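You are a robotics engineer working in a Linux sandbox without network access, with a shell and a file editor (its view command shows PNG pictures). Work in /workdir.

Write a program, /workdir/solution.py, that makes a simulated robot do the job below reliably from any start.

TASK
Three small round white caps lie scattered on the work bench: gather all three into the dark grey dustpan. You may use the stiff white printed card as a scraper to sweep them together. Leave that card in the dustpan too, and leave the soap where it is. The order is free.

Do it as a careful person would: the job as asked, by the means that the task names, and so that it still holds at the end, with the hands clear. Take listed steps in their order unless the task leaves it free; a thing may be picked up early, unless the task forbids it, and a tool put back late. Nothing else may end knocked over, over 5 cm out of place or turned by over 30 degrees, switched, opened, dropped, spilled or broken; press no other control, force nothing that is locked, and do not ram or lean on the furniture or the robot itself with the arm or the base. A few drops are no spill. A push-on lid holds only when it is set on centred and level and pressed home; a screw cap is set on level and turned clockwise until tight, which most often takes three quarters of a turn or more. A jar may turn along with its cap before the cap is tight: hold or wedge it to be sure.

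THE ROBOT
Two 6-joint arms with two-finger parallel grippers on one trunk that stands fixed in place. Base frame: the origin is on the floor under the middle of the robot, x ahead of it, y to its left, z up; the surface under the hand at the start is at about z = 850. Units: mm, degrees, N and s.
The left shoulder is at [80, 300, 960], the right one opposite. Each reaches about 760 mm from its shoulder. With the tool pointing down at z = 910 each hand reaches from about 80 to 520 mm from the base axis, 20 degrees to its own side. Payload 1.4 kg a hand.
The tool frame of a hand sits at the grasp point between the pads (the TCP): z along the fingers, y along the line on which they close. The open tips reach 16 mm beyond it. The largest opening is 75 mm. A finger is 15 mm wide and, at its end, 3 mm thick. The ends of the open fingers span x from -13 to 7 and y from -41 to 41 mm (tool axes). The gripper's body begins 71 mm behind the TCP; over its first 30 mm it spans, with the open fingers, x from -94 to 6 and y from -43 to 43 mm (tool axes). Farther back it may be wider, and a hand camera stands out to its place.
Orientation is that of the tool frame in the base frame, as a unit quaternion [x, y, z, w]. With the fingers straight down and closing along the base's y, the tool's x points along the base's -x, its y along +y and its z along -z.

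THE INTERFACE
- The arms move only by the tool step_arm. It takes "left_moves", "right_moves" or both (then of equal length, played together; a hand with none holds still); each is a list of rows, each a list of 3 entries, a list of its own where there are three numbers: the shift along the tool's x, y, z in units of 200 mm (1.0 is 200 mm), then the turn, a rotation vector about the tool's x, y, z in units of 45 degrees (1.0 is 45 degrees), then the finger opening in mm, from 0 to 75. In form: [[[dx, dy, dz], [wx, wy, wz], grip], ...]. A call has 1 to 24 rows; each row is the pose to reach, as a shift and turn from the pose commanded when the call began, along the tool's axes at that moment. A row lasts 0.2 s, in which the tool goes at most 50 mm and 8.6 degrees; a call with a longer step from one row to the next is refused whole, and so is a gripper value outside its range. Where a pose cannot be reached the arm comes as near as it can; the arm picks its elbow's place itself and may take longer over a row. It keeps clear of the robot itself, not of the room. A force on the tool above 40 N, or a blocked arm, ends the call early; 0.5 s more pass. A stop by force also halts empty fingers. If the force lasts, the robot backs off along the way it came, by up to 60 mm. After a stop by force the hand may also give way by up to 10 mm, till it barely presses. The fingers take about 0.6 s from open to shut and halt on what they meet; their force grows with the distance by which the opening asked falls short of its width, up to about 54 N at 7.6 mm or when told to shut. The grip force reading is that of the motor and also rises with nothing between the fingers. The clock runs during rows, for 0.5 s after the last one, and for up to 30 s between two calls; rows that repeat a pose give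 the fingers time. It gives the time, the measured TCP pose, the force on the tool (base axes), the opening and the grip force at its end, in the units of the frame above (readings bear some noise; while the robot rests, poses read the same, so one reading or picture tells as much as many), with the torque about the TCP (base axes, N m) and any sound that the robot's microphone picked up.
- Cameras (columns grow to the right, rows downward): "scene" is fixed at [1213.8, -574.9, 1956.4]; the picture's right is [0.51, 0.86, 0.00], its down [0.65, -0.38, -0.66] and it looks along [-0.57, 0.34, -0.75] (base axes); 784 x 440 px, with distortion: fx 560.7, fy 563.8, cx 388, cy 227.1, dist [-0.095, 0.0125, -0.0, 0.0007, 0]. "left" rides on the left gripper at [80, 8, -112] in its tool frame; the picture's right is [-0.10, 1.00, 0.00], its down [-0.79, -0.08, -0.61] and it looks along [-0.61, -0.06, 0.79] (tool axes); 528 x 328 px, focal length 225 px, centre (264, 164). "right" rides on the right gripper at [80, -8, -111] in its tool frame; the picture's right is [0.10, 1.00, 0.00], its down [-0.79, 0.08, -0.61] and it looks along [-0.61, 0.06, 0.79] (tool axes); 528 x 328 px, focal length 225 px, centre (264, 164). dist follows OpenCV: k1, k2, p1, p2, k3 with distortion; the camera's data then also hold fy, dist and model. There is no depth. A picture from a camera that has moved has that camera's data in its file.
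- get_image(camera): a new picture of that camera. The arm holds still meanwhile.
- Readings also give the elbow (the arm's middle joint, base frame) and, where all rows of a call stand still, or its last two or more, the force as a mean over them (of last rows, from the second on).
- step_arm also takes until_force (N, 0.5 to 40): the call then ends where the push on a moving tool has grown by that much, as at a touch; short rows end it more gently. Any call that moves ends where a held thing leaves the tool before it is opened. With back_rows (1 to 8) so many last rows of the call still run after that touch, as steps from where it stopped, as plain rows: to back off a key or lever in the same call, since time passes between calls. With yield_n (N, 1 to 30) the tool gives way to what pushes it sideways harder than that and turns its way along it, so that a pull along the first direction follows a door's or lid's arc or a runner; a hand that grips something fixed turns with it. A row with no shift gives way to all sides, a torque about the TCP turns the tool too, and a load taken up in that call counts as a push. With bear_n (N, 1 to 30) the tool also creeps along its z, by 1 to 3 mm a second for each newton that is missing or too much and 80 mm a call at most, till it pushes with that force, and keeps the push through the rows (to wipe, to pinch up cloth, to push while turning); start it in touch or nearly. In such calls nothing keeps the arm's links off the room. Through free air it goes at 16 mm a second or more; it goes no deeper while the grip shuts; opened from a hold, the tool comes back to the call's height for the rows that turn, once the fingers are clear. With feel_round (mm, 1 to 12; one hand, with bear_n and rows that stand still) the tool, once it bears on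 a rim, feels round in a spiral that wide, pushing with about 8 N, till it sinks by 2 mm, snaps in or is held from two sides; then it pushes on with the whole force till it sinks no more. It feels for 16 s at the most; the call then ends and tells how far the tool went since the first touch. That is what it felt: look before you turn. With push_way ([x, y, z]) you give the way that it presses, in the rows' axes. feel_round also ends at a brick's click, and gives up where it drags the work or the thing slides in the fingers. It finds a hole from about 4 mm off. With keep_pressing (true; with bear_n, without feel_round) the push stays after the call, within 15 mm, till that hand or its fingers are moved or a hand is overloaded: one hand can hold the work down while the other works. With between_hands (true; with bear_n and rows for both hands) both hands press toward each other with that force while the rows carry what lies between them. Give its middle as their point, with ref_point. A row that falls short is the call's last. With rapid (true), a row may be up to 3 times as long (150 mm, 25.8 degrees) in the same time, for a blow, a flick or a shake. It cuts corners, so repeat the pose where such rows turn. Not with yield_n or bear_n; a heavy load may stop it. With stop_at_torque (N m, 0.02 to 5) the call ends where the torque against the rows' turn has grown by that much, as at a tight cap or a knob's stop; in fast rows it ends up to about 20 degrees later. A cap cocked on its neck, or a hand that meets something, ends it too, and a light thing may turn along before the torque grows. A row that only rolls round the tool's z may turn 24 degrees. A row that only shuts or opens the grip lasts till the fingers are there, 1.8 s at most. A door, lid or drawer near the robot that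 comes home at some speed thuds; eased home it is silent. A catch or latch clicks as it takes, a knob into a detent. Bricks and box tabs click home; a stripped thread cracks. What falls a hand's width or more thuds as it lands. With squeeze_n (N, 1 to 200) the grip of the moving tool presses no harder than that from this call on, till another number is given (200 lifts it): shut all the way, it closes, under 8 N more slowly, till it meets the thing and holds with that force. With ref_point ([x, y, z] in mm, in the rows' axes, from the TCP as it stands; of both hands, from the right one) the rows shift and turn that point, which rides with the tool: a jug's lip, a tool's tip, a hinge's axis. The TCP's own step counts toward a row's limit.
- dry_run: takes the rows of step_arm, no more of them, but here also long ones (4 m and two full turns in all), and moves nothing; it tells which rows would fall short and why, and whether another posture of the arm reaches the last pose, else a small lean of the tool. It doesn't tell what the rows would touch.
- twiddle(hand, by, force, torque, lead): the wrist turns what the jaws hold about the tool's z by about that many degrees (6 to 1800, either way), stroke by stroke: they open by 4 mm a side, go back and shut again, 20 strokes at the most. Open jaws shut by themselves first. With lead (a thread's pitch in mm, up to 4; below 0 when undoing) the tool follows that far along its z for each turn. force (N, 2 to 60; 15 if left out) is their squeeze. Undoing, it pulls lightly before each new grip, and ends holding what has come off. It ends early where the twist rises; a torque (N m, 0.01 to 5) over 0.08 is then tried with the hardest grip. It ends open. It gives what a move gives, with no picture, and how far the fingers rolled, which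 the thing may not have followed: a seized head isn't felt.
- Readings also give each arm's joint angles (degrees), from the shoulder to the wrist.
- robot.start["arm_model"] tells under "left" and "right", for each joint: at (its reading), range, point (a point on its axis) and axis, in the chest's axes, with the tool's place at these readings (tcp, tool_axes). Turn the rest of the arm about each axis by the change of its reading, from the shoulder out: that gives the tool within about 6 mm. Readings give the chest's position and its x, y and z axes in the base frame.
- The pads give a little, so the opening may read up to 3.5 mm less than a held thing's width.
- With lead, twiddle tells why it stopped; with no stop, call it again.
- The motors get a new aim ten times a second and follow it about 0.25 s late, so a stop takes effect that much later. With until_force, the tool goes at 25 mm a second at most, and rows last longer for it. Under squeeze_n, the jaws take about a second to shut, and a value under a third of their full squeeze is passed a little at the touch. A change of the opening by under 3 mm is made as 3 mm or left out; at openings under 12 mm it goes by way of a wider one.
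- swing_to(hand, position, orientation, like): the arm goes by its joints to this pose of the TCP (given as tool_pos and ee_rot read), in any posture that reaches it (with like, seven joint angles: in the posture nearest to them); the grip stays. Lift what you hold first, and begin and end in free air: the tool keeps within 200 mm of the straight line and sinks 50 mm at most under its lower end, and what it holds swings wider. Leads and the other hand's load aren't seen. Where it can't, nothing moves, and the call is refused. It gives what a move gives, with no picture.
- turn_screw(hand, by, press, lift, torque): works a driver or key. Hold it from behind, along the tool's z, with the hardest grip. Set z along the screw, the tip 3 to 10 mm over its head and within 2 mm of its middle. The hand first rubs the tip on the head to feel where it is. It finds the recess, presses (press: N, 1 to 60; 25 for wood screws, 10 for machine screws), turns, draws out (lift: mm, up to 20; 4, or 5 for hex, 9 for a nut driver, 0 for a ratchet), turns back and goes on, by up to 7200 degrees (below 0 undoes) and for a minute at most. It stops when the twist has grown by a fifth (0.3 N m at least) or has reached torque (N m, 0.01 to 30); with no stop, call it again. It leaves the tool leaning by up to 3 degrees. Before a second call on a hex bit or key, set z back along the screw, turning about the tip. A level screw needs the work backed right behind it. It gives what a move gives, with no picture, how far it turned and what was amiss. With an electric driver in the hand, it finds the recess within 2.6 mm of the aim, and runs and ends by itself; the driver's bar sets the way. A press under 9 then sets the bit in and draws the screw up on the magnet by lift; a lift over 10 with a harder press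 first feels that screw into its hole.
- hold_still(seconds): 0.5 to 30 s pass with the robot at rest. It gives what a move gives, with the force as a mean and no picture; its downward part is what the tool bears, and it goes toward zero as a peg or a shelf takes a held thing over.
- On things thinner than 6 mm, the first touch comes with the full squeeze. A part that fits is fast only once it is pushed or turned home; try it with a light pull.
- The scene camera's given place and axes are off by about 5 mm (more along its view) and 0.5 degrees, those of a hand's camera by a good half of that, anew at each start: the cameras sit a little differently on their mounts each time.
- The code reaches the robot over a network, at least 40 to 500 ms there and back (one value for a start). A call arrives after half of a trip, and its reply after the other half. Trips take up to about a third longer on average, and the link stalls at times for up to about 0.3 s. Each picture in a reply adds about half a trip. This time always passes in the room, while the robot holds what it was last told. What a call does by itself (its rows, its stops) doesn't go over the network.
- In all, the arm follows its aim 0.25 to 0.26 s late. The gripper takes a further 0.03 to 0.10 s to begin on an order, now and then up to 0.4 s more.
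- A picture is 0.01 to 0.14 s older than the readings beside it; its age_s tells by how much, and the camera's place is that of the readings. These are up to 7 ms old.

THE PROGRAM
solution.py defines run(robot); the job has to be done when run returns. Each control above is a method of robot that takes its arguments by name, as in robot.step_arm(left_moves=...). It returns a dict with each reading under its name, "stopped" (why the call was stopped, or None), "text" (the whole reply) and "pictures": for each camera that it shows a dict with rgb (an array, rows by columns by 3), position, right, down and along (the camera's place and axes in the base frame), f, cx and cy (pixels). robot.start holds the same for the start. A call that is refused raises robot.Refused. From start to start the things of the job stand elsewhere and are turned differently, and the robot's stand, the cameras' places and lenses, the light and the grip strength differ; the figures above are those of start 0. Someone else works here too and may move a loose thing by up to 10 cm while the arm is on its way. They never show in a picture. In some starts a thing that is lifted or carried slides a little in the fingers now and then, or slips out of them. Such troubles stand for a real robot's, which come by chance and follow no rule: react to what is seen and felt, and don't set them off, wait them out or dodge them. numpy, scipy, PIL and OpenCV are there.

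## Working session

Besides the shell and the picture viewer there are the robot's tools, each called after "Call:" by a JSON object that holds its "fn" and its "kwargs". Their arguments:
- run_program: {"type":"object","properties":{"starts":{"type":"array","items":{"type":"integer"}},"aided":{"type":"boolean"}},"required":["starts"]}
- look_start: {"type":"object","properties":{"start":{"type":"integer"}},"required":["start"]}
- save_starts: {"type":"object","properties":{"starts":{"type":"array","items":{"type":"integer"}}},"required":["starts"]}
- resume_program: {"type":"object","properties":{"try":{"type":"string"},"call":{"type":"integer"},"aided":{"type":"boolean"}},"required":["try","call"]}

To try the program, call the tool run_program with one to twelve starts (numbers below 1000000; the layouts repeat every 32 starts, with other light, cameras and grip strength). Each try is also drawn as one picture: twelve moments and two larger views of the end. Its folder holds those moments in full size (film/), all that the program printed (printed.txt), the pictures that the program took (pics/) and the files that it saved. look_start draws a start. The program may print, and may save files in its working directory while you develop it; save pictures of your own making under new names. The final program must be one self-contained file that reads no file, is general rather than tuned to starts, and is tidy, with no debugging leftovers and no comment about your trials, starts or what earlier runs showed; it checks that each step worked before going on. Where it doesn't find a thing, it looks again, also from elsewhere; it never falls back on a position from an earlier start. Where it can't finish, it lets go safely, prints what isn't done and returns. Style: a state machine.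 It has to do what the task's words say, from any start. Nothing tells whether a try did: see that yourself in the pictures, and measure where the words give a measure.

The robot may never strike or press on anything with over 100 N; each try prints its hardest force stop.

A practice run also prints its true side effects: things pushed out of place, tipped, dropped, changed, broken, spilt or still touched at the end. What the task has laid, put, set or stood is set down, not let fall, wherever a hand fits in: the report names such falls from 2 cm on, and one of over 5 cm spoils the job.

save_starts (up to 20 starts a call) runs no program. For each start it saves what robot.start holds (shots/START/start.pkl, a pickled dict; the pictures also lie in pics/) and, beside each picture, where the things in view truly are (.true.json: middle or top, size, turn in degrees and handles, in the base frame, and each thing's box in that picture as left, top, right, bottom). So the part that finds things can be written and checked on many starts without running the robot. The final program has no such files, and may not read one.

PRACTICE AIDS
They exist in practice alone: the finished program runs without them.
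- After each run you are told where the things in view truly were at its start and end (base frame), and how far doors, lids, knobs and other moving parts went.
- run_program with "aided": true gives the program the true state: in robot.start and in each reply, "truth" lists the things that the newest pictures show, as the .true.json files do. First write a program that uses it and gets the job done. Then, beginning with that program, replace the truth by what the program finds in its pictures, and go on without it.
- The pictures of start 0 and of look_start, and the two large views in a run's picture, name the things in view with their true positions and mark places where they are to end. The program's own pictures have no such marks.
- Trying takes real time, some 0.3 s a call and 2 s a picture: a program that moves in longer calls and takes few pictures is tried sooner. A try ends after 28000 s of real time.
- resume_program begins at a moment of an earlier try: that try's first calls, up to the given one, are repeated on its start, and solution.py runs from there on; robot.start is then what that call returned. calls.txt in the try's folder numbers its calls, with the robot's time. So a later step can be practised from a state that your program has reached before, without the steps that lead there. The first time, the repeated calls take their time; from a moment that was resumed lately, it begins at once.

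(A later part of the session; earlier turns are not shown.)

```bash
cd /workdir/dev; cat p0_head.py p3_arm.py p4_job.py
```

```text
"""Puts three caps and the card into the dustpan.

The scene camera finds the things and the hand cameras guide each grasp. The right hand pinches the card by its faces
where it overhangs the soap and lays it in the pan. Caps go in one by one; those beyond the right arm's reach are first
brought nearer by the left hand. Units: mm and degrees, in the base frame.
"""
import itertools

import cv2
import numpy as np
from scipy.optimize import least_squares
from scipy.spatial import cKDTree
from scipy.spatial.transform import Rotation

BENCH = 850.0
CAPS = 3
CAP_R, CAP_H = 16.5, 20.0
CARD_HALF = np.array([63.5, 38.0])
SOAP_HALF, SOAP_H = np.array([45.0, 18.5]), 64.0
# The dustpan's frame: origin on the bench under the middle of its floor, x toward the lip.
PAN_HANDLE, PAN_BACK, PAN_SLOPE, PAN_LIP, PAN_FRONT = -211.5, -84.0, -43.0, 86.0, 131.5
PAN_SIDE, PAN_WALL, PAN_FLOOR = 121.0, 44.0, 4.0
WORK_MIDDLE, WORK_HALF = np.array([490.0, -60.0, BENCH]), np.array([270.0, 560.0])
UP = np.array([0.0, 0.0, 1.0])


class Interrupted(Exception):
    """A step did not go as planned."""


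# ---------------------------------------------------------------- geometry

def turn(vector):
    return Rotation.from_rotvec(vector).as_matrix()


def yawed(degrees):
    return turn(np.radians(degrees) * UP)


def rotation_vector(matrix):
    return Rotation.from_matrix(matrix).as_rotvec()


def nearest_rotation(matrix):
    u, _, vt = np.linalg.svd(np.asarray(matrix, float))
    return u @ vt


def wrapped(degrees):
    return (degrees + 180) % 360 - 180


def apart(a, b):
    """Level distance."""
    return np.linalg.norm((np.asarray(a) - b)[..., :2], axis=-1)


def grid(centre, half, step):
    """Level grid of points round centre."""
    x, y = (np.arange(-int(h / step), int(h / step) + 1) * step for h in np.broadcast_to(half, 2))
    return np.stack([*np.meshgrid(x, y, indexing="ij"), np.zeros((len(x), len(y)))], -1) + centre


def ring(radius, count, z=0.0):
    angle = np.arange(count) * 2 * np.pi / count
    return np.stack([radius * np.cos(angle), radius * np.sin(angle), np.full(count, z)], -1)


class Pose:
    def __init__(self, p, R=np.eye(3)):
        self.p, self.R = np.array(p, float), np.array(R, float)

    def to_world(self, points):
        return np.asarray(points) @ self.R.T + self.p

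    def to_local(self, points):
        return (np.asarray(points) - self.p) @ self.R

    def __matmul__(self, other):
        return Pose(self.to_world(other.p), self.R @ other.R)

    def inverse(self):
        return Pose(-self.p @ self.R, self.R.T)

    def shifted(self, by):
        return Pose(self.p + by, self.R)

    def backed(self, distance):
        """The pose drawn back along its own z."""
        return self.shifted(-distance * self.R[:, 2])

    @property
    def yaw(self):
        return np.degrees(np.arctan2(self.R[1, 0], self.R[0, 0]))


def tool_axes(heading, tilt, roll=0.0):
    """Axes of a tool that leans by `tilt` from straight down toward `heading` and is rolled about its fingers."""
    return Rotation.from_euler("ZYZ", [heading, 180 - tilt, roll], degrees=True).as_matrix()


def trace(poses, step, degrees=6.0):
    """Poses along the straight lines through `poses`, without the first."""
    out = []
    for a, b in zip(poses, poses[1:]):
        spin = rotation_vector(a.R.T @ b.R)
        n = max(1, int(np.ceil(max(np.linalg.norm(b.p - a.p) / step, np.degrees(np.linalg.norm(spin)) / degrees))))
        out += [Pose(a.p + (b.p - a.p) * i / n, a.R @ turn(spin * i / n)) for i in range(1, n + 1)]
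    return out


# ---------------------------------------------------------------- shapes: each solid is given by its 2 x 2 x 2 corners

def frustum(low, high):
    """Solid between two rectangles (x range, y range, z)."""
    return np.array([[[(x, y, z) for y in ys] for x in xs] for xs, ys, z in (low, high)], float)


def box(xs, ys, zs):
    return frustum((xs, ys, zs[0]), (xs, ys, zs[1]))


def surface(solids, step=9.0):
    """Points on the faces of the solids."""
    out = []
    for solid in solids:
        for axis in range(3):
            a, b = np.moveaxis(solid, axis, 0)
            share = np.linspace(0, 1, int(np.linalg.norm(b - a, axis=-1).max() / step + 0.7) + 1)
            solid = np.moveaxis(a + share[:, None, None, None] * (b - a), 0, axis)
        outer = np.ones(solid.shape[:3], bool)
        outer[1:-1, 1:-1, 1:-1] = False
        out.append(solid[outer])
    return np.vstack(out)


def finger_solids(opening):
    cuts = [((-3, 6), 2, 16), ((-17, 6), 5, 0), ((-25, 6), 7, -13), ((-52, 6), 24, -53), ((-62, 6), 24, -71)]
    solids = []
    for side in (1, -1):
        levels = [(xs, (side * opening / 2, side * (opening / 2 + thick)), z) for xs, thick, z in cuts]
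        solids += [frustum(a, b) for a, b in zip(levels, levels[1:])]
    return solids


PALM = [box((-60, 7), (-42, 42), (-71, -60)), box((-94, 6), (-43, 43), (-101, -71))]
WRIST = [box((-80, -8), (-36, 36), (-240, -101)), box((-8, 62), (-10, 10), (-135, -110)),
         box((62, 98), (-22, 22), (-132, -96))]
CAP_SOLID = box((-CAP_R, CAP_R), (-CAP_R, CAP_R), (0, CAP_H))
CARD_SOLID = box((-CARD_HALF[0], CARD_HALF[0]), (-CARD_HALF[1], CARD_HALF[1]), (0, 0))
SOAP_SOLID = box((-SOAP_HALF[0], SOAP_HALF[0]), (-SOAP_HALF[1], SOAP_HALF[1]), (-SOAP_H, 0))
PAN_SOLIDS = [box((PAN_BACK, PAN_BACK), (-PAN_SIDE, PAN_SIDE), (0, PAN_WALL)),
              box((PAN_BACK, PAN_BACK + 13), (-PAN_SIDE, PAN_SIDE), (PAN_WALL, PAN_WALL)),
              box((PAN_HANDLE, PAN_BACK), (-13, 13), (24, 64)),
              *(frustum(((PAN_BACK, PAN_FRONT), (y, y), 0), ((PAN_BACK, PAN_SLOPE), (y, y), PAN_WALL))
                for y in (PAN_SIDE, -PAN_SIDE))]
PAN_HULL = box((PAN_BACK, PAN_FRONT), (-PAN_SIDE, PAN_SIDE), (0, PAN_WALL))
CARD_CORNERS = CARD_SOLID[0].reshape(4, 3)[[0, 1, 3, 2]]


# ---------------------------------------------------------------- outlines: edges (start, end, sign)
# Sign 1: brighter on the left as seen, -1: on the right, 0: either.

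def outline(edges, step):
    """Points, tangents and signs along the edges."""
    points, tangents, signs = [], [], []
    for a, b, sign in edges:
        a, b = np.array(a, float), np.array(b, float)
        length = np.linalg.norm(b - a)
        n = max(2, round(length / step))
        points.append(a + np.outer((np.arange(n) + 0.5) / n, b - a))
        tangents.append(np.tile((b - a) / length, (n, 1)))
        signs.append(np.full(n, sign))
    return np.vstack(points), np.vstack(tangents), np.concatenate(signs)


def placed(model, pose):
    points, tangents, signs = model
    return pose.to_world(points), tangents @ pose.R.T, signs


def chain(corners, sign):
    return [(a, b, sign) for a, b in zip(corners, corners[1:])]


def rectangle(x0, x1, y0, y1, z, sign):
    return chain([(x0, y0, z), (x1, y0, z), (x1, y1, z), (x0, y1, z), (x0, y0, z)], sign)


def finger_edges(opening):
    profile = [(6, 23, -51), (6, 7, -12), (6, 1.6, 16.3), (-2.6, 0, 15.8), (-17, 0, 1), (-38.4, 0, -34)]
    return [edge for side in (1, -1)
            for edge in chain([(x, side * (opening / 2 + y), z) for x, y, z in profile], -side)]


CARD_EDGES = rectangle(-CARD_HALF[0], CARD_HALF[0], -CARD_HALF[1], CARD_HALF[1], 0, 1)
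PAN_EDGES = rectangle(PAN_LIP, PAN_FRONT, -PAN_SIDE, PAN_SIDE, 1.5, -1) + chain(
    [(PAN_FRONT, PAN_SIDE, 0), (PAN_SLOPE, PAN_SIDE, PAN_WALL), (PAN_BACK, PAN_SIDE, PAN_WALL),
     (PAN_BACK, -PAN_SIDE, PAN_WALL), (PAN_SLOPE, -PAN_SIDE, PAN_WALL), (PAN_FRONT, -PAN_SIDE, 0)], 0)


def cap_outline(feet, eye, count, up=UP):
    """Outlines of caps that stand on `feet`, seen from `eye`: top rim, near half of the foot and both sides."""
    feet = np.asarray(feet)[..., None, :]
    toward = eye - feet
    toward = toward - (toward @ up)[..., None] * up
    distance = np.linalg.norm(toward, axis=-1, keepdims=True)
    toward = toward / distance
    side = np.cross(up, toward)
    rim = (np.arange(count) + 0.5) * 2 * np.pi / count
    foot = np.linspace(-1.1, 1.1, count // 3)
    wall = np.linspace(0.25, 0.7, count // 8) * CAP_H
    limb = np.arccos(min(0.9, CAP_R / distance.mean()))
    angle = np.r_[rim, foot, np.full(len(wall), limb), np.full(len(wall), -limb)][:, None]
    height = np.r_[np.full(count, CAP_H - 0.4), 0 * foot, wall, wall][:, None]
    points = feet + CAP_R * (np.cos(angle) * toward + np.sin(angle) * side) + height * up
    tangents = np.cos(angle) * side - np.sin(angle) * toward
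    tangents[..., count + len(foot):, :] = up
    return points, tangents, np.r_[np.cos(rim) > 0.2, np.zeros(len(angle) - count)]


# ---------------------------------------------------------------- moving

class Arm:
    """One arm: its kinematics, its camera, its last readings and the pose that it was last told."""

    def __init__(self, robot, side):
        self.robot, self.side = robot, side
        model = robot.start["arm_model"][side]
        chest = Pose(robot.start["chest position"], np.array(robot.start["chest axes"]).T)
        self.used = [i for i, (low, high) in enumerate(model["range"]) if high > low]
        self.rest = np.radians(model["at"])[self.used]
        self.limits = np.radians(model["range"])[self.used] + np.radians([4, -4])
        self.limits[2, 0] = np.radians(30)
        self.pivots = chest.to_world(np.array(model["point"])[self.used])
        self.axes = np.array(model["axis"])[self.used] @ chest.R.T
        self.rest_pose = Pose(chest.to_world(model["tcp"]), chest.R @ nearest_rotation(model["tool_axes"]).T)
        self.read(robot.start)
        self.aim, self.grip = self.pose, float(np.clip(self.width, 0, 75))
        self.camera = self.pose.inverse() @ View(robot.start["pictures"][side]).camera
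        self.mount_error = np.zeros(3)
        # What this arm reads at a place, less what the scene camera tells of it.
        self.offset = np.zeros(3)
        outward = np.sign(self.pivots[0, 1]) * 60
        self.home = Pose([*(self.pivots[0] + 210 * yawed(outward)[:, 0])[:2], BENCH + 150], tool_axes(outward, 0))

    def read(self, reply):
        self.pose = Pose(reply[self.side + "_tool_pos"], Rotation.from_quat(reply[self.side + "_ee_rot"]).as_matrix())
        self.joints = np.radians(reply[self.side + "_joint angles"])[self.used]
        self.width = reply[self.side + "_gripper_width"]

    def forward(self, joints):
        """Tool pose, joint pivots and joint axes at these angles."""
        R, t, pivots, axes = np.eye(3), np.zeros(3), [], []
        for pivot, axis, Q in zip(self.pivots, self.axes, turn(self.axes * (joints - self.rest)[:, None])):
            pivots.append(R @ pivot + t)
            axes.append(R @ axis)
            R, t = R @ Q, R @ (pivot - Q @ pivot) + t
        return Pose(R @ self.rest_pose.p + t, R @ self.rest_pose.R), np.array(pivots), np.array(axes)

    def solve(self, pose, joints=None):
        """Joint angles for a pose, or None where it is out of reach."""
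        joints = self.rest if joints is None else joints
        for _ in range(25):
            now, pivots, axes = self.forward(joints)
            error = np.r_[pose.p - now.p, 200 * rotation_vector(pose.R @ now.R.T)]
            if np.linalg.norm(error) < 0.2:
                return joints
            J = np.vstack([np.cross(axes, now.p - pivots).T, 200 * axes.T])
            step = np.linalg.solve(J.T @ J + 100 * np.eye(6), J.T @ error)
            joints = np.clip(joints + step * min(1, 0.5 / np.abs(step).max()), *self.limits.T)
        return None

    def reaches(self, poses):
        joints = self.rest
        for pose in poses:
            joints = self.solve(pose.shifted(self.offset), joints)
            if joints is None:
                return False
        return True

    def heading_to(self, point):
        x, y = (point - self.pivots[0])[:2]
        return np.degrees(np.arctan2(y, x))

    def solids(self):
        """The whole arm, roughly."""
        pivots = self.forward(self.joints)[1]
        cube = box((-40, 40), (-40, 40), (-40, 40))
        links = [np.stack([cube + a, cube + b]) for a, b in zip(pivots, pivots[1:])]
        return links + [self.pose.to_world(s) - self.offset for s in finger_solids(self.width) + PALM + WRIST]

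    def picture(self):
        picture = self.robot.get_image(camera=self.side)["pictures"][self.side]
        view = View(picture, self.pose.R @ self.mount_error)
        self.pose = view.camera.shifted(-view.shift) @ self.camera.inverse()
        return view

    def look(self):
        view = self.picture()
        view.wipe(view.open, [self.pose.to_world(s) for s in finger_solids(self.width) + PALM], 2)
        return view

    def calibrate(self):
        """Finds how the camera sits on its mount from where the fingers show."""
        score, fingers = self.picture().fit(finger_edges(self.width), self.pose, (4, 4, 4, 0.05, 0.05, 0.05),
                                            (12, 6, 3, 1.5), 3)
        if score > 0.6:
            self.mount_error = self.mount_error - self.pose.to_local(fingers.p)

    def swing(self, pose):
        """Goes by the joints; both ends have to lie well above the things."""
        joints = self.solve(pose)
        if joints is None:
            raise Interrupted("a pose is out of reach")
        like = np.zeros(len(self.robot.start["arm_model"][self.side]["at"]))
        like[self.used] = np.degrees(joints)
        try:
            self.finish(self.robot.swing_to(hand=self.side, position=pose.p.tolist(), like=like.tolist(),
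                                            orientation=Rotation.from_matrix(pose.R).as_quat().tolist()), pose)
        except self.robot.Refused:
            way = [self.forward(angles)[0] for angles in np.linspace(self.joints, joints, 6)[1:-1]]
            self.move(*[via.shifted(max(0, BENCH + 130 - via.p[2]) * UP) for via in way], pose, step=40)

    def play(self, rows, **options):
        """Runs (pose, opening) rows."""
        for first in range(0, len(rows), 24):
            part = rows[first:first + 24]
            moves = [[(self.aim.to_local(pose.p) / 200).tolist(),
                      (np.degrees(rotation_vector(self.aim.R.T @ pose.R)) / 45).tolist(), float(grip)]
                     for pose, grip in part]
            self.grip = part[-1][1]
            self.finish(self.robot.step_arm(**{self.side + "_moves": moves}, **options), part[-1][0])

    def finish(self, reply, aim):
        self.read(reply)
        self.aim = self.pose if reply["stopped"] else aim
        if reply["stopped"]:
            raise Interrupted(reply["stopped"])

    def move(self, *poses, step=30.0, grip=None):
        path = trace([self.aim, *poses], step)
        self.play([(pose, self.grip if grip is None else grip) for pose in path + path[-1:]])

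    def reach(self, pose, step, run_up=0.0):
        """Brings the reading to `pose`: the soft joints trail, so the command leads by as much as they do now.

        Their friction swallows small corrections; a run-up lets the tool come from the same side again."""
        aim = pose.shifted(np.clip(self.aim.p - self.pose.p, -18, 18))
< truncated lines 351-742 >
...[:25]]

    def relay_spots(self, foot):
        """(cost, foot) of free places on the bench that both arms reach."""
        places, free = self.survey.places[::3, ::3].reshape(-1, 3), self.survey.free[::3, ::3].ravel()
        stretch = np.maximum(apart(places, self.right.pivots[0]), apart(places, self.left.pivots[0]))
        cost = 0.15 * np.maximum(stretch - 470, 0) + 0.6 * np.maximum(52 - free, 0) + 0.02 * apart(places, foot)
        return [(cost[i], places[i]) for i in np.argsort(cost + 1e3 * (free < 30))[:12] if free[i] >= 30]

    # ------------------------------------------------------------ shared moves

    def use(self, arm):
        (self.left if arm is self.right else self.right).park()
        self.arm = arm
        return arm

    def carry(self, route):
        route = [pose.shifted(self.arm.offset) for pose in route]
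        self.way += trace([self.arm.aim] + route, 25)
        self.arm.move(route[0], step=12)
        self.arm.move(*route[1:], step=25)

    def go_back(self, height):
        """Takes the load back the way that it came, to `height` above where it was taken."""
        here = int(np.argmin([np.linalg.norm(pose.p - self.arm.pose.p) for pose in self.way]))
        above = self.way[0].shifted(height * UP)
        self.arm.move(*[pose for pose in self.way[here:0:-1] if apart(pose.p, above.p) > 5 or pose.p[2] > above.p[2]],
                      above, step=25)
        self.way = [self.way[0], above]

    def lower(self, rest, press):
        """Sets the load down, and checks that the hand has got there."""
        arm = self.arm
        rest = rest.shifted(arm.offset)
        arm.move(rest.shifted(18 * UP), step=12)
        arm.reach(rest.shifted(-press * UP), step=6)
        dbg('down', arm.pose.p - rest.p, 'width', arm.width)
        if apart(arm.pose.p, rest.p) > 14 or arm.pose.p[2] > rest.p[2] + 14:
            raise Interrupted("something is in the way")

    def let_go(self, opening):
        arm, load, self.load = self.arm, self.load, None
        arm.set_grip(*np.arange(opening, arm.width + 4, -7)[::-1])
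        if load == "card":
            arm.move(arm.aim.shifted(-30 * arm.aim.R[:, 2] * (1, 1, 0) + 4 * UP), step=6)
        else:
            arm.move(arm.aim.backed(20).shifted(16 * UP), arm.aim.backed(70).shifted(16 * UP), step=15)

    def card_in_hand(self, view):
        """Score of the card in the fingers, and by how much the scene camera sees it off its place there."""
        expected = (self.arm.pose @ self.held).shifted(-self.arm.offset)
        score, seen = view.fit(CARD_EDGES, expected, (15, 15, 1, 2, 2, 6), (10, 6, 3, 1.5), least=0.5)
        dbg(f'held {score:.2f}', seen.p - expected.p, np.degrees(rotation_vector(seen.R @ expected.R.T)))
        return score, seen.p - expected.p

    def still_holds(self):
        if self.load == "card":
            view = self.scene()
            lying = best_of(find_card(view, WORK_MIDDLE + z * UP, WORK_HALF) for z in (0, SOAP_H))[0]
            return lying < 0.5 or self.card_in_hand(view)[0] > lying - 0.2
        self.arm.set_grip(0, 0)
        return self.arm.width > CAP_H / 2

    # ------------------------------------------------------------ states

    def prepare(self):
        for arm in (self.right, self.left):
            self.arm = arm
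            arm.park()
            arm.calibrate()
            dbg('mount', arm.mount_error)
        return self.look_round

    def look_round(self):
        for arm in (self.right, self.left):
            arm.park()
        self.view = self.pan_view = self.scene()
        self.pan, self.card, self.finds, self.looked = None, None, [], []
        self.take_in(self.view, WORK_MIDDLE, WORK_HALF)
        stowed = [] if self.pan is None else [self.pan.to_world(local) for local in self.stowed]
        self.add_finds((REMEMBERED, foot) for foot in stowed + self.relayed)
        return self.decide

    def search(self):
        if not self.lookouts():
            self.searches += 1
            return self.look_round if self.searches < MOST_SEARCHES else None
        target = self.lookouts()[0]
        self.looked.append(target)
        arm = self.use(self.right if target[1] < 20 else self.left)
        self.take_in(arm.overlook(target), target * (1, 1, 0) + BENCH * UP, (200, 300))
        return self.decide

    def decide(self):
        if self.pan is None or (self.card is None and self.lookouts()):
            return self.search
        loose = self.caps(False)
        known = [self.pan.to_world(s) for s in (PAN_HULL, PAN_SOLIDS[2])] + [CAP_SOLID + foot for foot in loose]
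        if self.card_on_soap():
            known += [self.card.to_world(s) for s in (CARD_SOLID, SOAP_SOLID)]
        self.front = min([self.front, self.pan.p[0]] + [foot[0] - 5 for foot in loose])
        self.survey = Survey(self.view, known, self.front)
        if self.card_on_soap():
            return self.take_card
        if loose:
            return self.take_cap
        return self.search if len(self.caps(True)) < CAPS or self.card is None else None

    def take_card(self):
        arm = self.use(self.right)
        how = self.how = plan_card_grasp(arm, self.obstacles(but=self.card), self.card)
        dbg('how', how)
        card = self.card.shifted(arm.offset)

        def sight(half):
            score, seen = find_card_close(arm.look(), card, half)
            dbg(f'sight {score:.2f}', seen.p, np.degrees(rotation_vector(seen.R @ self.card.R.T)), 'err', arm.pose.to_local(card_grasp(seen, *how).p))
            if score < 0.6:
                raise Interrupted("the card is not where it was")
            return seen

        arm.go_over(card_stations(card_grasp(card, *how))[0], 75)
        card = sight(48)
        if arm.shifts_offset(card.p, self.card.p):
            return self.look_round
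        arm.move(card_stations(card_grasp(card, *how))[1], grip=CARD_OPEN)
        card = sight(16)
        grasp = card_grasp(card, *how)
        arm.reach(grasp.shifted(-20 * grasp.R[:, 2] * (1, 1, 0)), step=10)
        for attempt in range(5):
            arm.reach(grasp, step=6, run_up=12 * (attempt > 0))
            card = sight(8)
            grasp = card_grasp(card, *how)
            error = np.abs(arm.pose.to_local(grasp.p))
            if (error < (15, 7, 3)).all():
                break
        if (error > (25, 10, 6)).any():
            raise Interrupted("the fingers do not get to the card")
        arm.shifts_offset(card.p, self.card.p)
        self.load, self.held, self.way = "card", pinched(arm.pose.inverse() @ card), [arm.pose]
        arm.set_grip(30, 22, 14, 6, 0, 0, squeeze_n=200)
        arm.move(arm.aim.shifted(50 * UP), step=10)
        kept = share_kept(CARD_EDGES, self.card, self.view, self.scene())
        dbg(f'left behind {kept:.2f}')
        if kept > 0.8:
            self.load = None
            raise Interrupted("the card has stayed on the soap")
        return self.lay_card

    def lay_card(self):
        arm = self.arm
        if self.pan_has_moved(self.scene()):
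            return self.follow_pan
        obstacles = self.obstacles()
        rest = plan_card_rest(arm, obstacles, self.pan, self.caps_in_pan(), self.held, self.how[-1])
        dbg('rest', self.pan.to_local(rest.p), rest.R[:, 2], 'held', self.held.p)
        hand = Hand(0, self.held.to_world(surface([CARD_SOLID])))
        self.carry(plan_route(arm, obstacles, hand, arm.aim.shifted(-arm.offset), rest, (55, 75, 95)))
        view = self.scene()
        if self.pan_has_moved(view):
            return self.follow_pan
        score, off = self.card_in_hand(view)
        if score > SURE:
            arm.offset = arm.offset - off * (1, 1, 0)
        elif not self.still_holds():
            raise Interrupted("the card is not in the fingers")
        self.lower(rest, 2)
        self.let_go(CARD_RELEASE)
        return self.look_round

    def take_cap(self):
        foot = min(self.caps(False), key=lambda foot: apart(foot, self.right.pivots[0]))
        obstacles = self.obstacles(but=foot)
        direct = plan_cap(self.right, obstacles, foot, self.pan_spots())
        relayed = plan_cap(self.left, obstacles, foot, self.relay_spots(foot))
        near = apart(foot, self.right.pivots[0]) < 560
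        arm = self.use(self.right if direct[0] < np.inf and (near or direct[0] < relayed[0] + 5) else self.left)
        cost, heading, tilt = direct if arm is self.right else relayed
        dbg('plan', arm.side, np.array(direct, float), np.array(relayed, float))
        if cost == np.inf:
            self.misses.append(foot)
            raise Interrupted("a cap is out of reach")

        heights = []

        def sight(near, half, depth):
            view = arm.look()
            score, found = find_cap_close(view, near, half, depth)
            if score < 0.4:
                self.misses.append(foot)
                raise Interrupted("no cap where one seemed to be")
            heights.append(found[2])
            dbg(f'sight {score:.2f}', found, 'err', arm.pose.to_local(cap_grasp(at_height(view, found, np.median(heights)), heading, tilt).p))
            return at_height(view, found, np.median(heights[-3:])) if len(heights) > 2 else found

        arm.go_over(cap_grasp(foot + arm.offset, heading, tilt).backed(CAP_HOVER), CAP_OPEN)
        seen = sight(foot + arm.offset, 50, 25)
        if arm.shifts_offset(seen, foot):
            return self.look_round
        arm.move(cap_grasp(seen, heading, tilt).backed(36), step=15)
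        seen = sight(seen, 20, 15)
        for attempt in range(4):
            arm.reach(cap_grasp(seen, heading, tilt), step=8, run_up=20 * (attempt > 0))
            seen = sight(seen, 12, 8)
            error = np.abs((cap_grasp(seen, heading, tilt).p - arm.pose.p) @ yawed(heading))
            if (error < (4, 8, 3.5)).all():
                break
        if (error > (8, 13, 8)).any():
            raise Interrupted("the fingers do not get to the cap")
        arm.shifts_offset(seen, foot)
        # A hand that friction holds short of its command creeps on while the fingers shut, so the lead is taken out.
        ahead = yawed(heading)[:, 0]
        arm.move(arm.aim.shifted(ahead * (ahead @ (cap_grasp(seen, heading, tilt).p - arm.aim.p) - 1)))
        arm.set_grip(0, 0, squeeze_n=25)
        dbg('width', arm.width, 'rest', arm.pose.to_local(cap_grasp(seen, heading, tilt).p))
        if abs(arm.width - 2 * CAP_R) > 6:
            raise Interrupted("the cap is not between the fingers")
        self.load, self.held = "cap", Pose(arm.pose.to_local(seen) * (1, 0, 1))
        self.how, self.way = (foot, tilt), [arm.pose]
        self.relayed = [place for place in self.relayed if apart(place, foot) > 35]
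        self.finds = [find for find in self.finds if find[1] is not foot]
        return self.set_cap

    def set_cap(self):
        arm, (origin, tilt) = self.arm, self.how
        stowing = arm is self.right
        if stowing and self.pan_has_moved(self.scene()):
            return self.follow_pan
        obstacles = self.obstacles()
        spots = self.pan_spots() if stowing else self.relay_spots(origin)
        place = plan_cap_pose(arm, obstacles, spots, tilt, CAP_RELEASE)[1]
        if place is None:
            raise Interrupted("no place for the cap is within reach")
        foot, R = place[0], tool_axes(place[1], tilt)
        rest = Pose(foot - R @ self.held.p, R)
        hand = Hand(2 * CAP_R, self.held.p + surface([CAP_SOLID]) @ R)
        gates = self.pan.to_world([(PAN_FRONT + 20, y, 0) for y in (-70, 0, 70)]) if stowing else ()
        route = plan_route(arm, obstacles, hand, arm.pose.shifted(-arm.offset), rest, (26, 48, 70, 90), gates)
        dbg('spot', foot, self.pan.to_local(foot), place[1], 'lift', route[2].p[2] - rest.p[2])
        self.carry(route)
        if stowing and self.pan_has_moved(self.scene()):
            return self.follow_pan
        if arm.width < CAP_H / 2:
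            raise Interrupted("the cap has slipped out")
        self.lower(rest, 3)
        self.let_go(CAP_RELEASE)
        dbg('set %.2f' % (_s := find_cap_close(arm.look(), foot + arm.offset, 20, 13))[0], _s[1] - foot - arm.offset, 'offset', arm.offset)
        if find_cap_close(arm.look(), foot + arm.offset, 20, 13)[0] > 0.4:
            self.misses = [miss for miss in self.misses if apart(miss, foot) > 40]
            if stowing:
                self.stowed.append(self.pan.to_local(foot))
            else:
                self.relayed.append(foot)
        return self.look_round

    def follow_pan(self):
        """Takes the load out of the way and finds the pan anew, with what lies in it."""
        self.go_back(35)
        view = self.without_load(self.scene())
        score, pan = find_pan(view, self.pan.p, 260)
        dbg(f'follow {score:.2f}', pan and pan.p - self.pan.p, pan and pan.yaw - self.pan.yaw)
        if score < PAN_SURE or apart(pan.p, self.pan.p) > 140 or abs(wrapped(pan.yaw - self.pan.yaw)) > 60:
            raise Interrupted("the dustpan is not where it was")
        change = pan @ self.pan.inverse()
        self.finds = [[score, change.to_world(foot) if in_pan(self.pan, foot) else foot] for score, foot in self.finds]
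        if self.card is not None and in_pan(self.pan, self.card.p):
            self.card = change @ self.card
        self.pan, self.pan_view = pan, view if apart(pan.p, self.pan.p) > 8 else None
        return self.lay_card if self.load == "card" else self.set_cap

    def recover(self):
        arm = self.arm
        self.snags.append(arm.aim.shifted(-arm.offset))
        if self.load and self.still_holds():
            return self.put_back
        self.load = None
        if arm.aim.p[2] < BENCH + 90:
            arm.set_grip(*[arm.grip or CAP_RELEASE] * 3)
            arm.move(arm.aim.backed(45), step=12)
        return self.look_round

    def put_back(self):
        """Returns the load by the way that it came."""
        self.go_back(15)
        self.arm.reach(self.way[0], step=6)
        self.let_go(CARD_OPEN if self.load == "card" else CAP_RELEASE)
        return self.look_round

    def finish(self):
        try:
            if self.load:
                self.put_back()
            for arm in (self.right, self.left):
                arm.park()
        except (Interrupted, self.robot.Refused) as reason:
            print(f"Not done: the hands are not clear ({reason}).")
        if self.pan is None:
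            print("Not done: the dustpan was not found.")
            return
        missing = CAPS - len(self.caps(True))
        card_in = self.card is not None and in_pan(self.pan, self.card.p)
        if missing:
            print(f"Not done: {missing} of the caps not seen in the dustpan.")
        if not card_in:
            print("Not done: the card was not seen in the dustpan.")
        if card_in and not missing:
            print("Done: the three caps and the card lie in the dustpan.")


def run(robot):
    Job(robot).run()
```

```bash
cd /workdir/dev; sed -n 125,383p p3_arm.py
```

```text
    def reach(self, pose, step, run_up=0.0):
        """Brings the reading to `pose`: the soft joints trail, so the command leads by as much as they do now.

        Their friction swallows small corrections; a run-up lets the tool come from the same side again."""
        aim = pose.shifted(np.clip(self.aim.p - self.pose.p, -18, 18))
        self.move(*[aim.backed(run_up)] * (run_up > 0), aim, step=step)

    def shifts_offset(self, seen, known):
        """Takes the offset from a thing that both cameras saw; tells whether it changed by much."""
        before, self.offset = self.offset, seen - known
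        return apart(before, self.offset) > 20

    def set_grip(self, *openings, **options):
        self.play([(self.aim, opening) for opening in openings], **options)

    def aloft(self, pose):
        """A pose above `pose` from which to swing: drawn in and leaned out as far as the reach needs."""
        up = pose.shifted(max(0, BENCH + 150 - pose.p[2]) * UP)
        outward = yawed(self.heading_to(up.p))
        options = (Pose(up.p - inward * outward[:, 0], turn(-np.radians(lean) * outward[:, 1]) @ up.R)
                   for inward in (0, 25, 50, 80) for lean in (0, 10, 20))
        return next((option for option in options if self.solve(option) is not None), up)

    def go_over(self, pose, grip):
        self.rise()
        self.swing(self.aloft(pose))
        self.move(pose, grip=grip)

    def overlook(self, target):
        """A view of `target` from high above, in the scene camera's frame."""
        heading = self.heading_to(target)
        target = target + self.offset - max(0, apart(target, self.pivots[0]) - 590) * yawed(heading)[:, 0]
        focus = self.camera.to_world([0, -125, 315])
        poses = [Pose(target - R @ focus, R) for R in (tool_axes(heading, tilt) for tilt in range(5, 35, 5))]
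        self.rise()
        self.swing(next((pose for pose in poses if self.solve(pose) is not None), poses[-1]))
        self.set_grip(75, 75)
        return self.look().shifted(-self.offset)

    def rise(self):
        if self.aim.p[2] < BENCH + 145:
            clear = self.aim.shifted(max(0, BENCH + 110 - self.aim.p[2]) * UP)
            self.move(clear, self.aloft(clear))

    def park(self):
        if np.linalg.norm(self.aim.p - self.home.p) > 10:
            self.rise()
            self.swing(self.home)


# ---------------------------------------------------------------- planning, in the scene camera's frame

ROOMY = 25.0
CAP_IN_TOOL = np.array([-1.0, 0.0, 10.0])
CAP_OPEN, CAP_RELEASE, CAP_HOVER = 70.0, 50.0, 95.0
CARD_OPEN, CARD_RELEASE, CARD_TILT = 38.0, 60.0, 80.0
CARD_EDGE_IN_TOOL = 4.0


class Hand:
    """Points on a hand and its load, in the tool's frame."""

    def __init__(self, opening, load=np.zeros((0, 3))):
        self.body = surface(PALM + WRIST, 11)
        self.points = np.vstack([self.body, surface(finger_solids(opening)), load])


class Obstacles:
    """Points to keep clear of, and tool poses at which something has gone wrong."""

    def __init__(self, points, snags):
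        self.tree, self.snags = cKDTree(points), snags

    def snagged(self, poses):
        return sum(any(np.linalg.norm(pose.p - snag.p) < 25 and np.trace(pose.R.T @ snag.R) > 2.95 for pose in poses)
                   for snag in self.snags)

    def clearance(self, hand, poses):
        """Least gap between the hand and the things, or between its body and the bench, up to ROOMY."""
        points = np.vstack([pose.to_world(hand.points) for pose in poses])
        points = points[points[:, 2] < self.tree.maxes[2] + ROOMY]
        gap = self.tree.query(points, distance_upper_bound=ROOMY)[0].min(initial=ROOMY)
        return min(gap, min((hand.body @ pose.R[2]).min() + pose.p[2] for pose in poses) - BENCH)


def crowding(gap):
    """Cost of a gap."""
    return (ROOMY - np.minimum(gap, ROOMY)) ** 2 / 8


def with_followers(cost, pairs, count):
    """Each spot's cost plus that of the best spots for `count` more things; `pairs` is what two spots cost together."""
    if count <= 0:
        return cost
    return cost + np.array([with_followers(cost + row, pairs, count - 1).min() for row in pairs])


def cheapest(options, price):
    """The option of least cost. Each is (cost, ...); `price` gives what it costs on top, or infinity."""
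    best, least = None, np.inf
    for option in sorted(options, key=lambda option: option[0]):
        if option[0] >= least:
            break
        cost = option[0] + price(least - option[0], *option[1:])
        if cost < least:
            best, least = option[1:], cost
    return least, best


def posture_price(arm, obstacles, hand, poses, budget):
    cost = crowding(obstacles.clearance(hand, poses)) + 12 * obstacles.snagged(poses)
    return cost if cost < budget and arm.reaches(poses) else np.inf


def cap_grasp(foot, heading, tilt):
    R = tool_axes(heading, tilt)
    return Pose(foot + (CAP_H / 2 + 2.5) * UP - R @ CAP_IN_TOOL, R)


def plan_cap_pose(arm, obstacles, spots, tilt, opening):
    """Cost and (foot, heading) of the best way to hold a cap at one of the (cost, foot) spots with this tilt."""
    hand = Hand(opening)
    furthest = 470 + 4.2 * tilt

    def price(budget, foot, heading):
        pose = cap_grasp(foot, heading, tilt)
        return posture_price(arm, obstacles, hand, [pose.shifted(12 * pose.R[:, 2] * (1, 1, 0)), pose.backed(30),
                                                    pose.backed(CAP_HOVER), pose.shifted(35 * UP)], budget)

    return cheapest([(cost + 0.06 * abs(swivel), foot, arm.heading_to(foot) + swivel)
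                     for cost, foot in spots if apart(foot, arm.pivots[0]) < furthest
                     for swivel in (0, 20, -20, 45, -45, 70, -70, 95, -95)], price)


def plan_cap(arm, obstacles, foot, spots):
    """Cost, heading and tilt for taking a cap so that it can be set down level at one of the spots."""
    def price(_, tilt):
        cost, take = plan_cap_pose(arm, obstacles, [(0, foot)], tilt, CAP_OPEN)
        headings[tilt] = take and take[1]
        return cost + plan_cap_pose(arm, obstacles, spots, tilt, CAP_RELEASE)[0] if take else np.inf

    headings = {}
    cost, best = cheapest([(0, 20), (1, 27), (2, 12), (3, 34), (7, 40), (14, 46)], price)
    return (cost, headings[best[0]], best[0]) if best else (np.inf, None, None)


def plan_route(arm, obstacles, hand, start, end, lifts, gates=()):
    """The lowest clear way from above start to above end, straight or by one turning point."""
    side = np.cross(UP, end.p - start.p) / max(apart(end.p, start.p), 1)
    vias = [(start.p + end.p) / 2 + d * side for d in (0, 35, -35, 70, -70)] + list(gates)

    def routes():
        for lift, via in itertools.product(lifts, vias):
            a, b = (Pose([*pose.p[:2], max(pose.p[2], end.p[2] + lift)], pose.R) for pose in (start, end))
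            share = apart(a.p, via) / max(apart(a.p, via) + apart(b.p, via), 1)
            spin = turn(share * rotation_vector(a.R.T @ b.R))
            yield lift, [a, Pose([*via[:2], a.p[2]], a.R @ spin), b]

    def price(budget, route):
        return posture_price(arm, obstacles, hand, trace(route, 25, 12), budget)

    route = cheapest([(0.2 * lift + 0.03 * (apart(r[0].p, r[1].p) + apart(r[1].p, r[2].p)), r)
                      for lift, r in routes()], price)[1]
    if route is None:
        raise Interrupted("no way to carry it")
    return route[0]


def card_grasp(card, edge, swivel, slide, roll):
    """Tool pose that has an edge of the card (0 to 3) between its open fingers, which close from above and below."""
    inward, sideways, _ = yawed(90 * edge).T
    R = tool_axes(90 * edge + swivel, CARD_TILT, roll)
    middle = sideways * slide * np.sign(roll) - inward * CARD_HALF[edge % 2]
    return card @ Pose(middle + 7 * UP - CARD_EDGE_IN_TOOL * R[:, 2], R)


def card_stations(grasp):
    """Where the hand looks at the card from: high up, and close in front of it."""
    across = np.cross(UP, grasp.R[:, 2])
    high = Pose(grasp.p, turn(np.radians(20) * across / np.linalg.norm(across)) @ grasp.R).backed(85).shifted(15 * UP)
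    return high, grasp.shifted(-45 * grasp.R[:, 2] * (1, 1, 0) + 4 * UP)


def pinched(card):
    """How a card with this pose in the tool will sit once the fingers have turned it into their plane."""
    normal = card.R[:, 2]
    R = turn(np.cross(normal, [0, np.sign(normal[1]), 0]))
    return Pose(R @ card.p * (1, 0, 1), R @ card.R)


def plan_card_grasp(arm, obstacles, card):
    hand = Hand(CARD_OPEN)

    def price(budget, *how):
        grasp = card_grasp(card, *how)
        return posture_price(arm, obstacles, hand, [*card_stations(grasp), grasp, grasp.shifted(50 * UP)], budget)

    how = cheapest([(6 * (edge % 2 == 0) + 0.2 * abs(swivel) + 0.1 * abs(slide - 6) + 2 * (roll < 0),
                     edge, swivel, slide, roll)
                    for edge, swivel, slide, roll in itertools.product(range(4), (0, 15, -15), (6, -12, 22), (90, -90))
                    if abs(wrapped(card.yaw + 90 * edge + swivel - arm.heading_to(card.p))) < 80], price)[1]
    if how is None:
        raise Interrupted("the card is out of reach")
    return how


def plan_card_rest(arm, obstacles, pan, caps, held, roll):
    """Tool pose at which the far edge of the card, which is `held` so in the tool, touches the pan's floor."""
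    corners = held.to_world(CARD_CORNERS)
    far = corners[np.argsort(-corners[:, 2])[:2]].mean(0)
    hand = Hand(CARD_RELEASE)
    options = []
    for heading in pan.yaw + np.arange(0, 360, 15):
        swivel = abs(wrapped(heading - arm.heading_to(pan.p)))
        if swivel > 80:
            continue
        level = tool_axes(heading, 90, roll)
        for middle in pan.to_world(grid([5, 0, PAN_FLOOR], (24, 60), 12).reshape(-1, 3)):
            x, y, _ = pan.to_local(middle + (corners - held.p) @ level.T).T
            margin = min(x.min() - PAN_BACK, PAN_LIP + 22 - x.max(), PAN_SIDE - np.abs(y).max())
            if margin < 10:
                continue
            beyond = (middle - pan.p) @ yawed(arm.heading_to(pan.p))[:, 0]
            cost = 2 * crowding(margin - 5) + 0.04 * swivel - 0.12 * beyond + 20 * sum(
                (np.abs(Pose(middle, level @ held.R).to_local(foot)[:2]) < CARD_HALF + CAP_R).all() for foot in caps)
            for tilt in (54, 47, 40):
                R = tool_axes(heading, tilt, roll)
                p = middle + level @ (far - held.p) - R @ far
                options.append((cost + 0.25 * (54 - tilt), Pose([*p[:2], middle[2] - (corners @ R[2]).min()], R)))

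    def price(budget, pose):
        poses = [pose.shifted(-8 * UP), pose.backed(35), pose.shifted(60 * UP)]
        return posture_price(arm, obstacles, hand, poses, budget)

    rest = cheapest(options, price)[1]
    if rest is None:
        raise Interrupted("no place for the card in the pan is within reach")
    return rest[0]


class Survey:
    """What the bench holds beside the known things, from a view of the scene camera.

    The bench is taken to begin at x = `front`. `free` tells how far each of `places` is from anything."""

    def __init__(self, view, known, front):
        self.places = grid(WORK_MIDDLE, WORK_HALF + (70, 150), 6)
        column = self.places[..., 0] > front
        busy = cv2.morphologyEx(view.open - bench_look(view)[1], cv2.MORPH_OPEN, np.ones((4, 4)))
        plain = (view.at(view.open - busy, self.places) > 0.5).astype(np.uint8)
        self.free = 6 * cv2.distanceTransform(plain, cv2.DIST_L2, 5) * column
        view.wipe(busy, known, 4)
        busy = cv2.morphologyEx(busy, cv2.MORPH_OPEN, np.ones((5, 5)))
        points = []
        for z in np.arange(0, SOAP_H + 1, 8):
            column &= view.at(busy, self.places + z * UP) > 0.5
            points.append(self.places[column] + z * UP)
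        self.clutter = np.vstack(points)
```

```bash
cd /workdir/dev; sed -n 1,150p p4_job.py
```

```text
# ---------------------------------------------------------------- the job

PAN_SURE, SURE, REMEMBERED, LIKELY, CHANCE = 0.72, 0.6, 0.58, 0.35, 0.3
LOOKOUTS = [np.array([x, y, BENCH]) for y in (-330, -40, 250) for x in (400, 570)]
MOST_SETBACKS, MOST_SEARCHES, MOST_STEPS = 10, 2, 200


def in_pan(pan, point):
    x, y, _ = pan.to_local(point)
    return PAN_BACK < x < PAN_LIP and abs(y) < PAN_SIDE


class Job:
    """A state machine: each state is a method that returns the next one. Places are in the scene camera's frame."""

    def __init__(self, robot):
        self.robot = robot
        self.left, self.right = Arm(robot, "left"), Arm(robot, "right")
        self.arm = self.right
        self.view = self.pan_view = self.survey = self.pan = self.card = self.laid = None
        self.front = np.inf
        # [score, foot] of what may be caps; where caps were set down; where a close look found none.
        self.finds, self.stowed, self.relayed, self.misses = [], [], [], []
        # Places that a hand has looked at from above; tool poses at which something went wrong.
        self.looked, self.snags = [], []
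        # The load ("card" or "cap"), its pose in the tool, how it was taken, and the way it has come (as read).
        self.load, self.held, self.how, self.way = None, None, None, []
        self.setbacks = self.searches = 0

    def run(self):
        state = self.prepare
        for _ in range(MOST_STEPS):
            if state is None or self.setbacks > MOST_SETBACKS:
                break
            dbg('STATE', state.__name__)
            try:
                state = state()
            except (Interrupted, self.robot.Refused) as reason:
                print(f"{state.__name__}: {reason}")
                self.setbacks += 1
                state = self.recover
        self.finish()

    # ------------------------------------------------------------ what is known

    def scene(self):
        view = View(self.robot.get_image(camera="scene")["pictures"]["scene"])
        view.wipe(view.open, self.left.solids() + self.right.solids(), 1)
        return view

    def take_in(self, view, centre, half):
        """Adds what a view shows round `centre` to what is known."""
        if self.pan is None:
            score, pan = find_pan(view, centre, half)
            dbg(f'pan {score:.2f}', pan and pan.p, pan and pan.yaw)
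            self.pan = pan if score > PAN_SURE else None
        if self.pan is not None and self.card is None and self.laid is not None:
            score, card = view.fit(CARD_EDGES, self.pan @ self.laid, LEVEL, (2, 1.5))
            dbg(f'card again {score:.2f}', card.p, card.yaw)
            self.card = card if score > LIKELY else None
        if self.pan is not None and self.card is None:
            score, card = find_card(view, centre + PAN_FLOOR / 2 * UP, half)
            if card is not None and not in_pan(self.pan, card.p):
                raised = find_card(view, centre + SOAP_H * UP, half)
                if raised[0] > score - 0.2 and soap_shows(view, raised[1]):
                    score, card = raised
            dbg(f'card {score:.2f}', card and card.p, card and card.yaw)
            self.card = card if score > 0.5 else None
            if self.card is not None and in_pan(self.pan, card.p):
                self.laid = self.pan.inverse() @ card
        found = find_caps(view, centre, half)
        dbg('caps', [(round(float(s), 2), f[:2].round().tolist()) for s, f in found if s > .3])
        self.add_finds((score - 0.15 * sum(apart(foot, miss) < 20 for miss in self.misses), foot)
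                       for score, foot in found)

    def add_finds(self, found):
        """Finds from different views at one place make each other surer."""
        earlier = list(self.finds)
        for score, foot in found:
            if score > LIKELY:
                same = min(earlier, key=lambda find: apart(find[1], foot), default=None)
                if same is not None and apart(same[1], foot) < 35:
                    same[0] += (1 - same[0]) * (score - CHANCE) / (1 - CHANCE)
                    earlier = [find for find in earlier if find is not same]
                else:
                    self.finds.append([score, foot])

    def caps(self, inside):
        """Feet of the caps in or outside the pan."""
        return [foot for score, foot in ranked(self.finds)[:CAPS] if score >= SURE and in_pan(self.pan, foot) == inside]

    def caps_in_pan(self):
        return self.caps(True) + [self.pan.to_world(local) for local in self.stowed]

    def lookouts(self):
        """Places that are still to be looked at from above: doubtful finds first."""
        doubts = [foot for score, foot in ranked(self.finds)[:CAPS + 1] if score < SURE]
        return [place for place in doubts + LOOKOUTS if all(apart(place, other) > 35 for other in self.looked)]

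    def card_on_soap(self):
        return self.card is not None and self.card.p[2] > BENCH + SOAP_H / 2

    def obstacles(self, but=None):
        solids = [self.pan.to_world(s) for s in PAN_SOLIDS]
        solids += [CAP_SOLID + foot for foot in self.caps(False) + self.caps_in_pan() if foot is not but]
        if self.card_on_soap() and self.card is not but:
            solids += [self.card.to_world(s) for s in (CARD_SOLID, SOAP_SOLID)]
        return Obstacles(np.vstack([surface(solids, 7), self.survey.clutter]), self.snags)

    def pan_has_moved(self, view):
        if self.pan_view is None:
            return False
        return share_kept(PAN_EDGES, self.pan, self.pan_view, self.without_load(view)) < 0.72

    def without_load(self, view):
        if self.load == "card":
            view = view.shifted(0)
            view.open = view.open.copy()
            view.wipe(view.open, [(self.arm.pose @ self.held).to_world(CARD_SOLID) - self.arm.offset], 6)
        return view

    def pan_spots(self):
        """(cost, foot) of places for a cap: well inside the pan, off the card, and with room for the other caps."""
        feet = self.pan.to_world(grid([-5, 0, PAN_FLOOR], (51, 85), 17).reshape(-1, 3))
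        others = np.reshape(self.caps_in_pan(), (-1, 3))
        gap = apart(feet[:, None], others).min(1, initial=np.inf) - 2 * CAP_R
        feet, gap = feet[gap > 10], gap[gap > 10]
        if not len(feet):
            raise Interrupted("no room is left in the dustpan")
        x, y, _ = self.pan.to_local(feet).T
        cost = crowding(gap) + crowding(np.minimum(PAN_LIP - 14 - x, PAN_SIDE - np.abs(y)) - CAP_R)
        cost += 0.3 * crowding(x - PAN_BACK - CAP_OPEN / 2 - CAP_R)
        if self.card is not None:
            off_card = (np.abs(self.card.to_local(feet)[:, :2]) - CARD_HALF).max(1) - CAP_R
            cost += 0.8 * crowding(np.maximum(off_card + 12, 0))
        cost = with_followers(cost, crowding(apart(feet[:, None], feet) - 2 * CAP_R), CAPS - 1 - len(self.caps(True)))
        return [(cost[i] - cost.min(), feet[i]) for i in np.argsort(cost)[:25]]

    def relay_spots(self, foot):
        """(cost, foot) of free places on the bench that both arms reach."""
        places, free = self.survey.places[::3, ::3].reshape(-1, 3), self.survey.free[::3, ::3].ravel()
        stretch = np.maximum(apart(places, self.right.pivots[0]), apart(places, self.left.pivots[0]))
        cost = 0.15 * np.maximum(stretch - 470, 0) + 0.6 * np.maximum(52 - free, 0) + 0.02 * apart(places, foot)
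        return [(cost[i], places[i]) for i in np.argsort(cost + 1e3 * (free < 30))[:12] if free[i] >= 30]

    # ------------------------------------------------------------ shared moves

    def use(self, arm):
```

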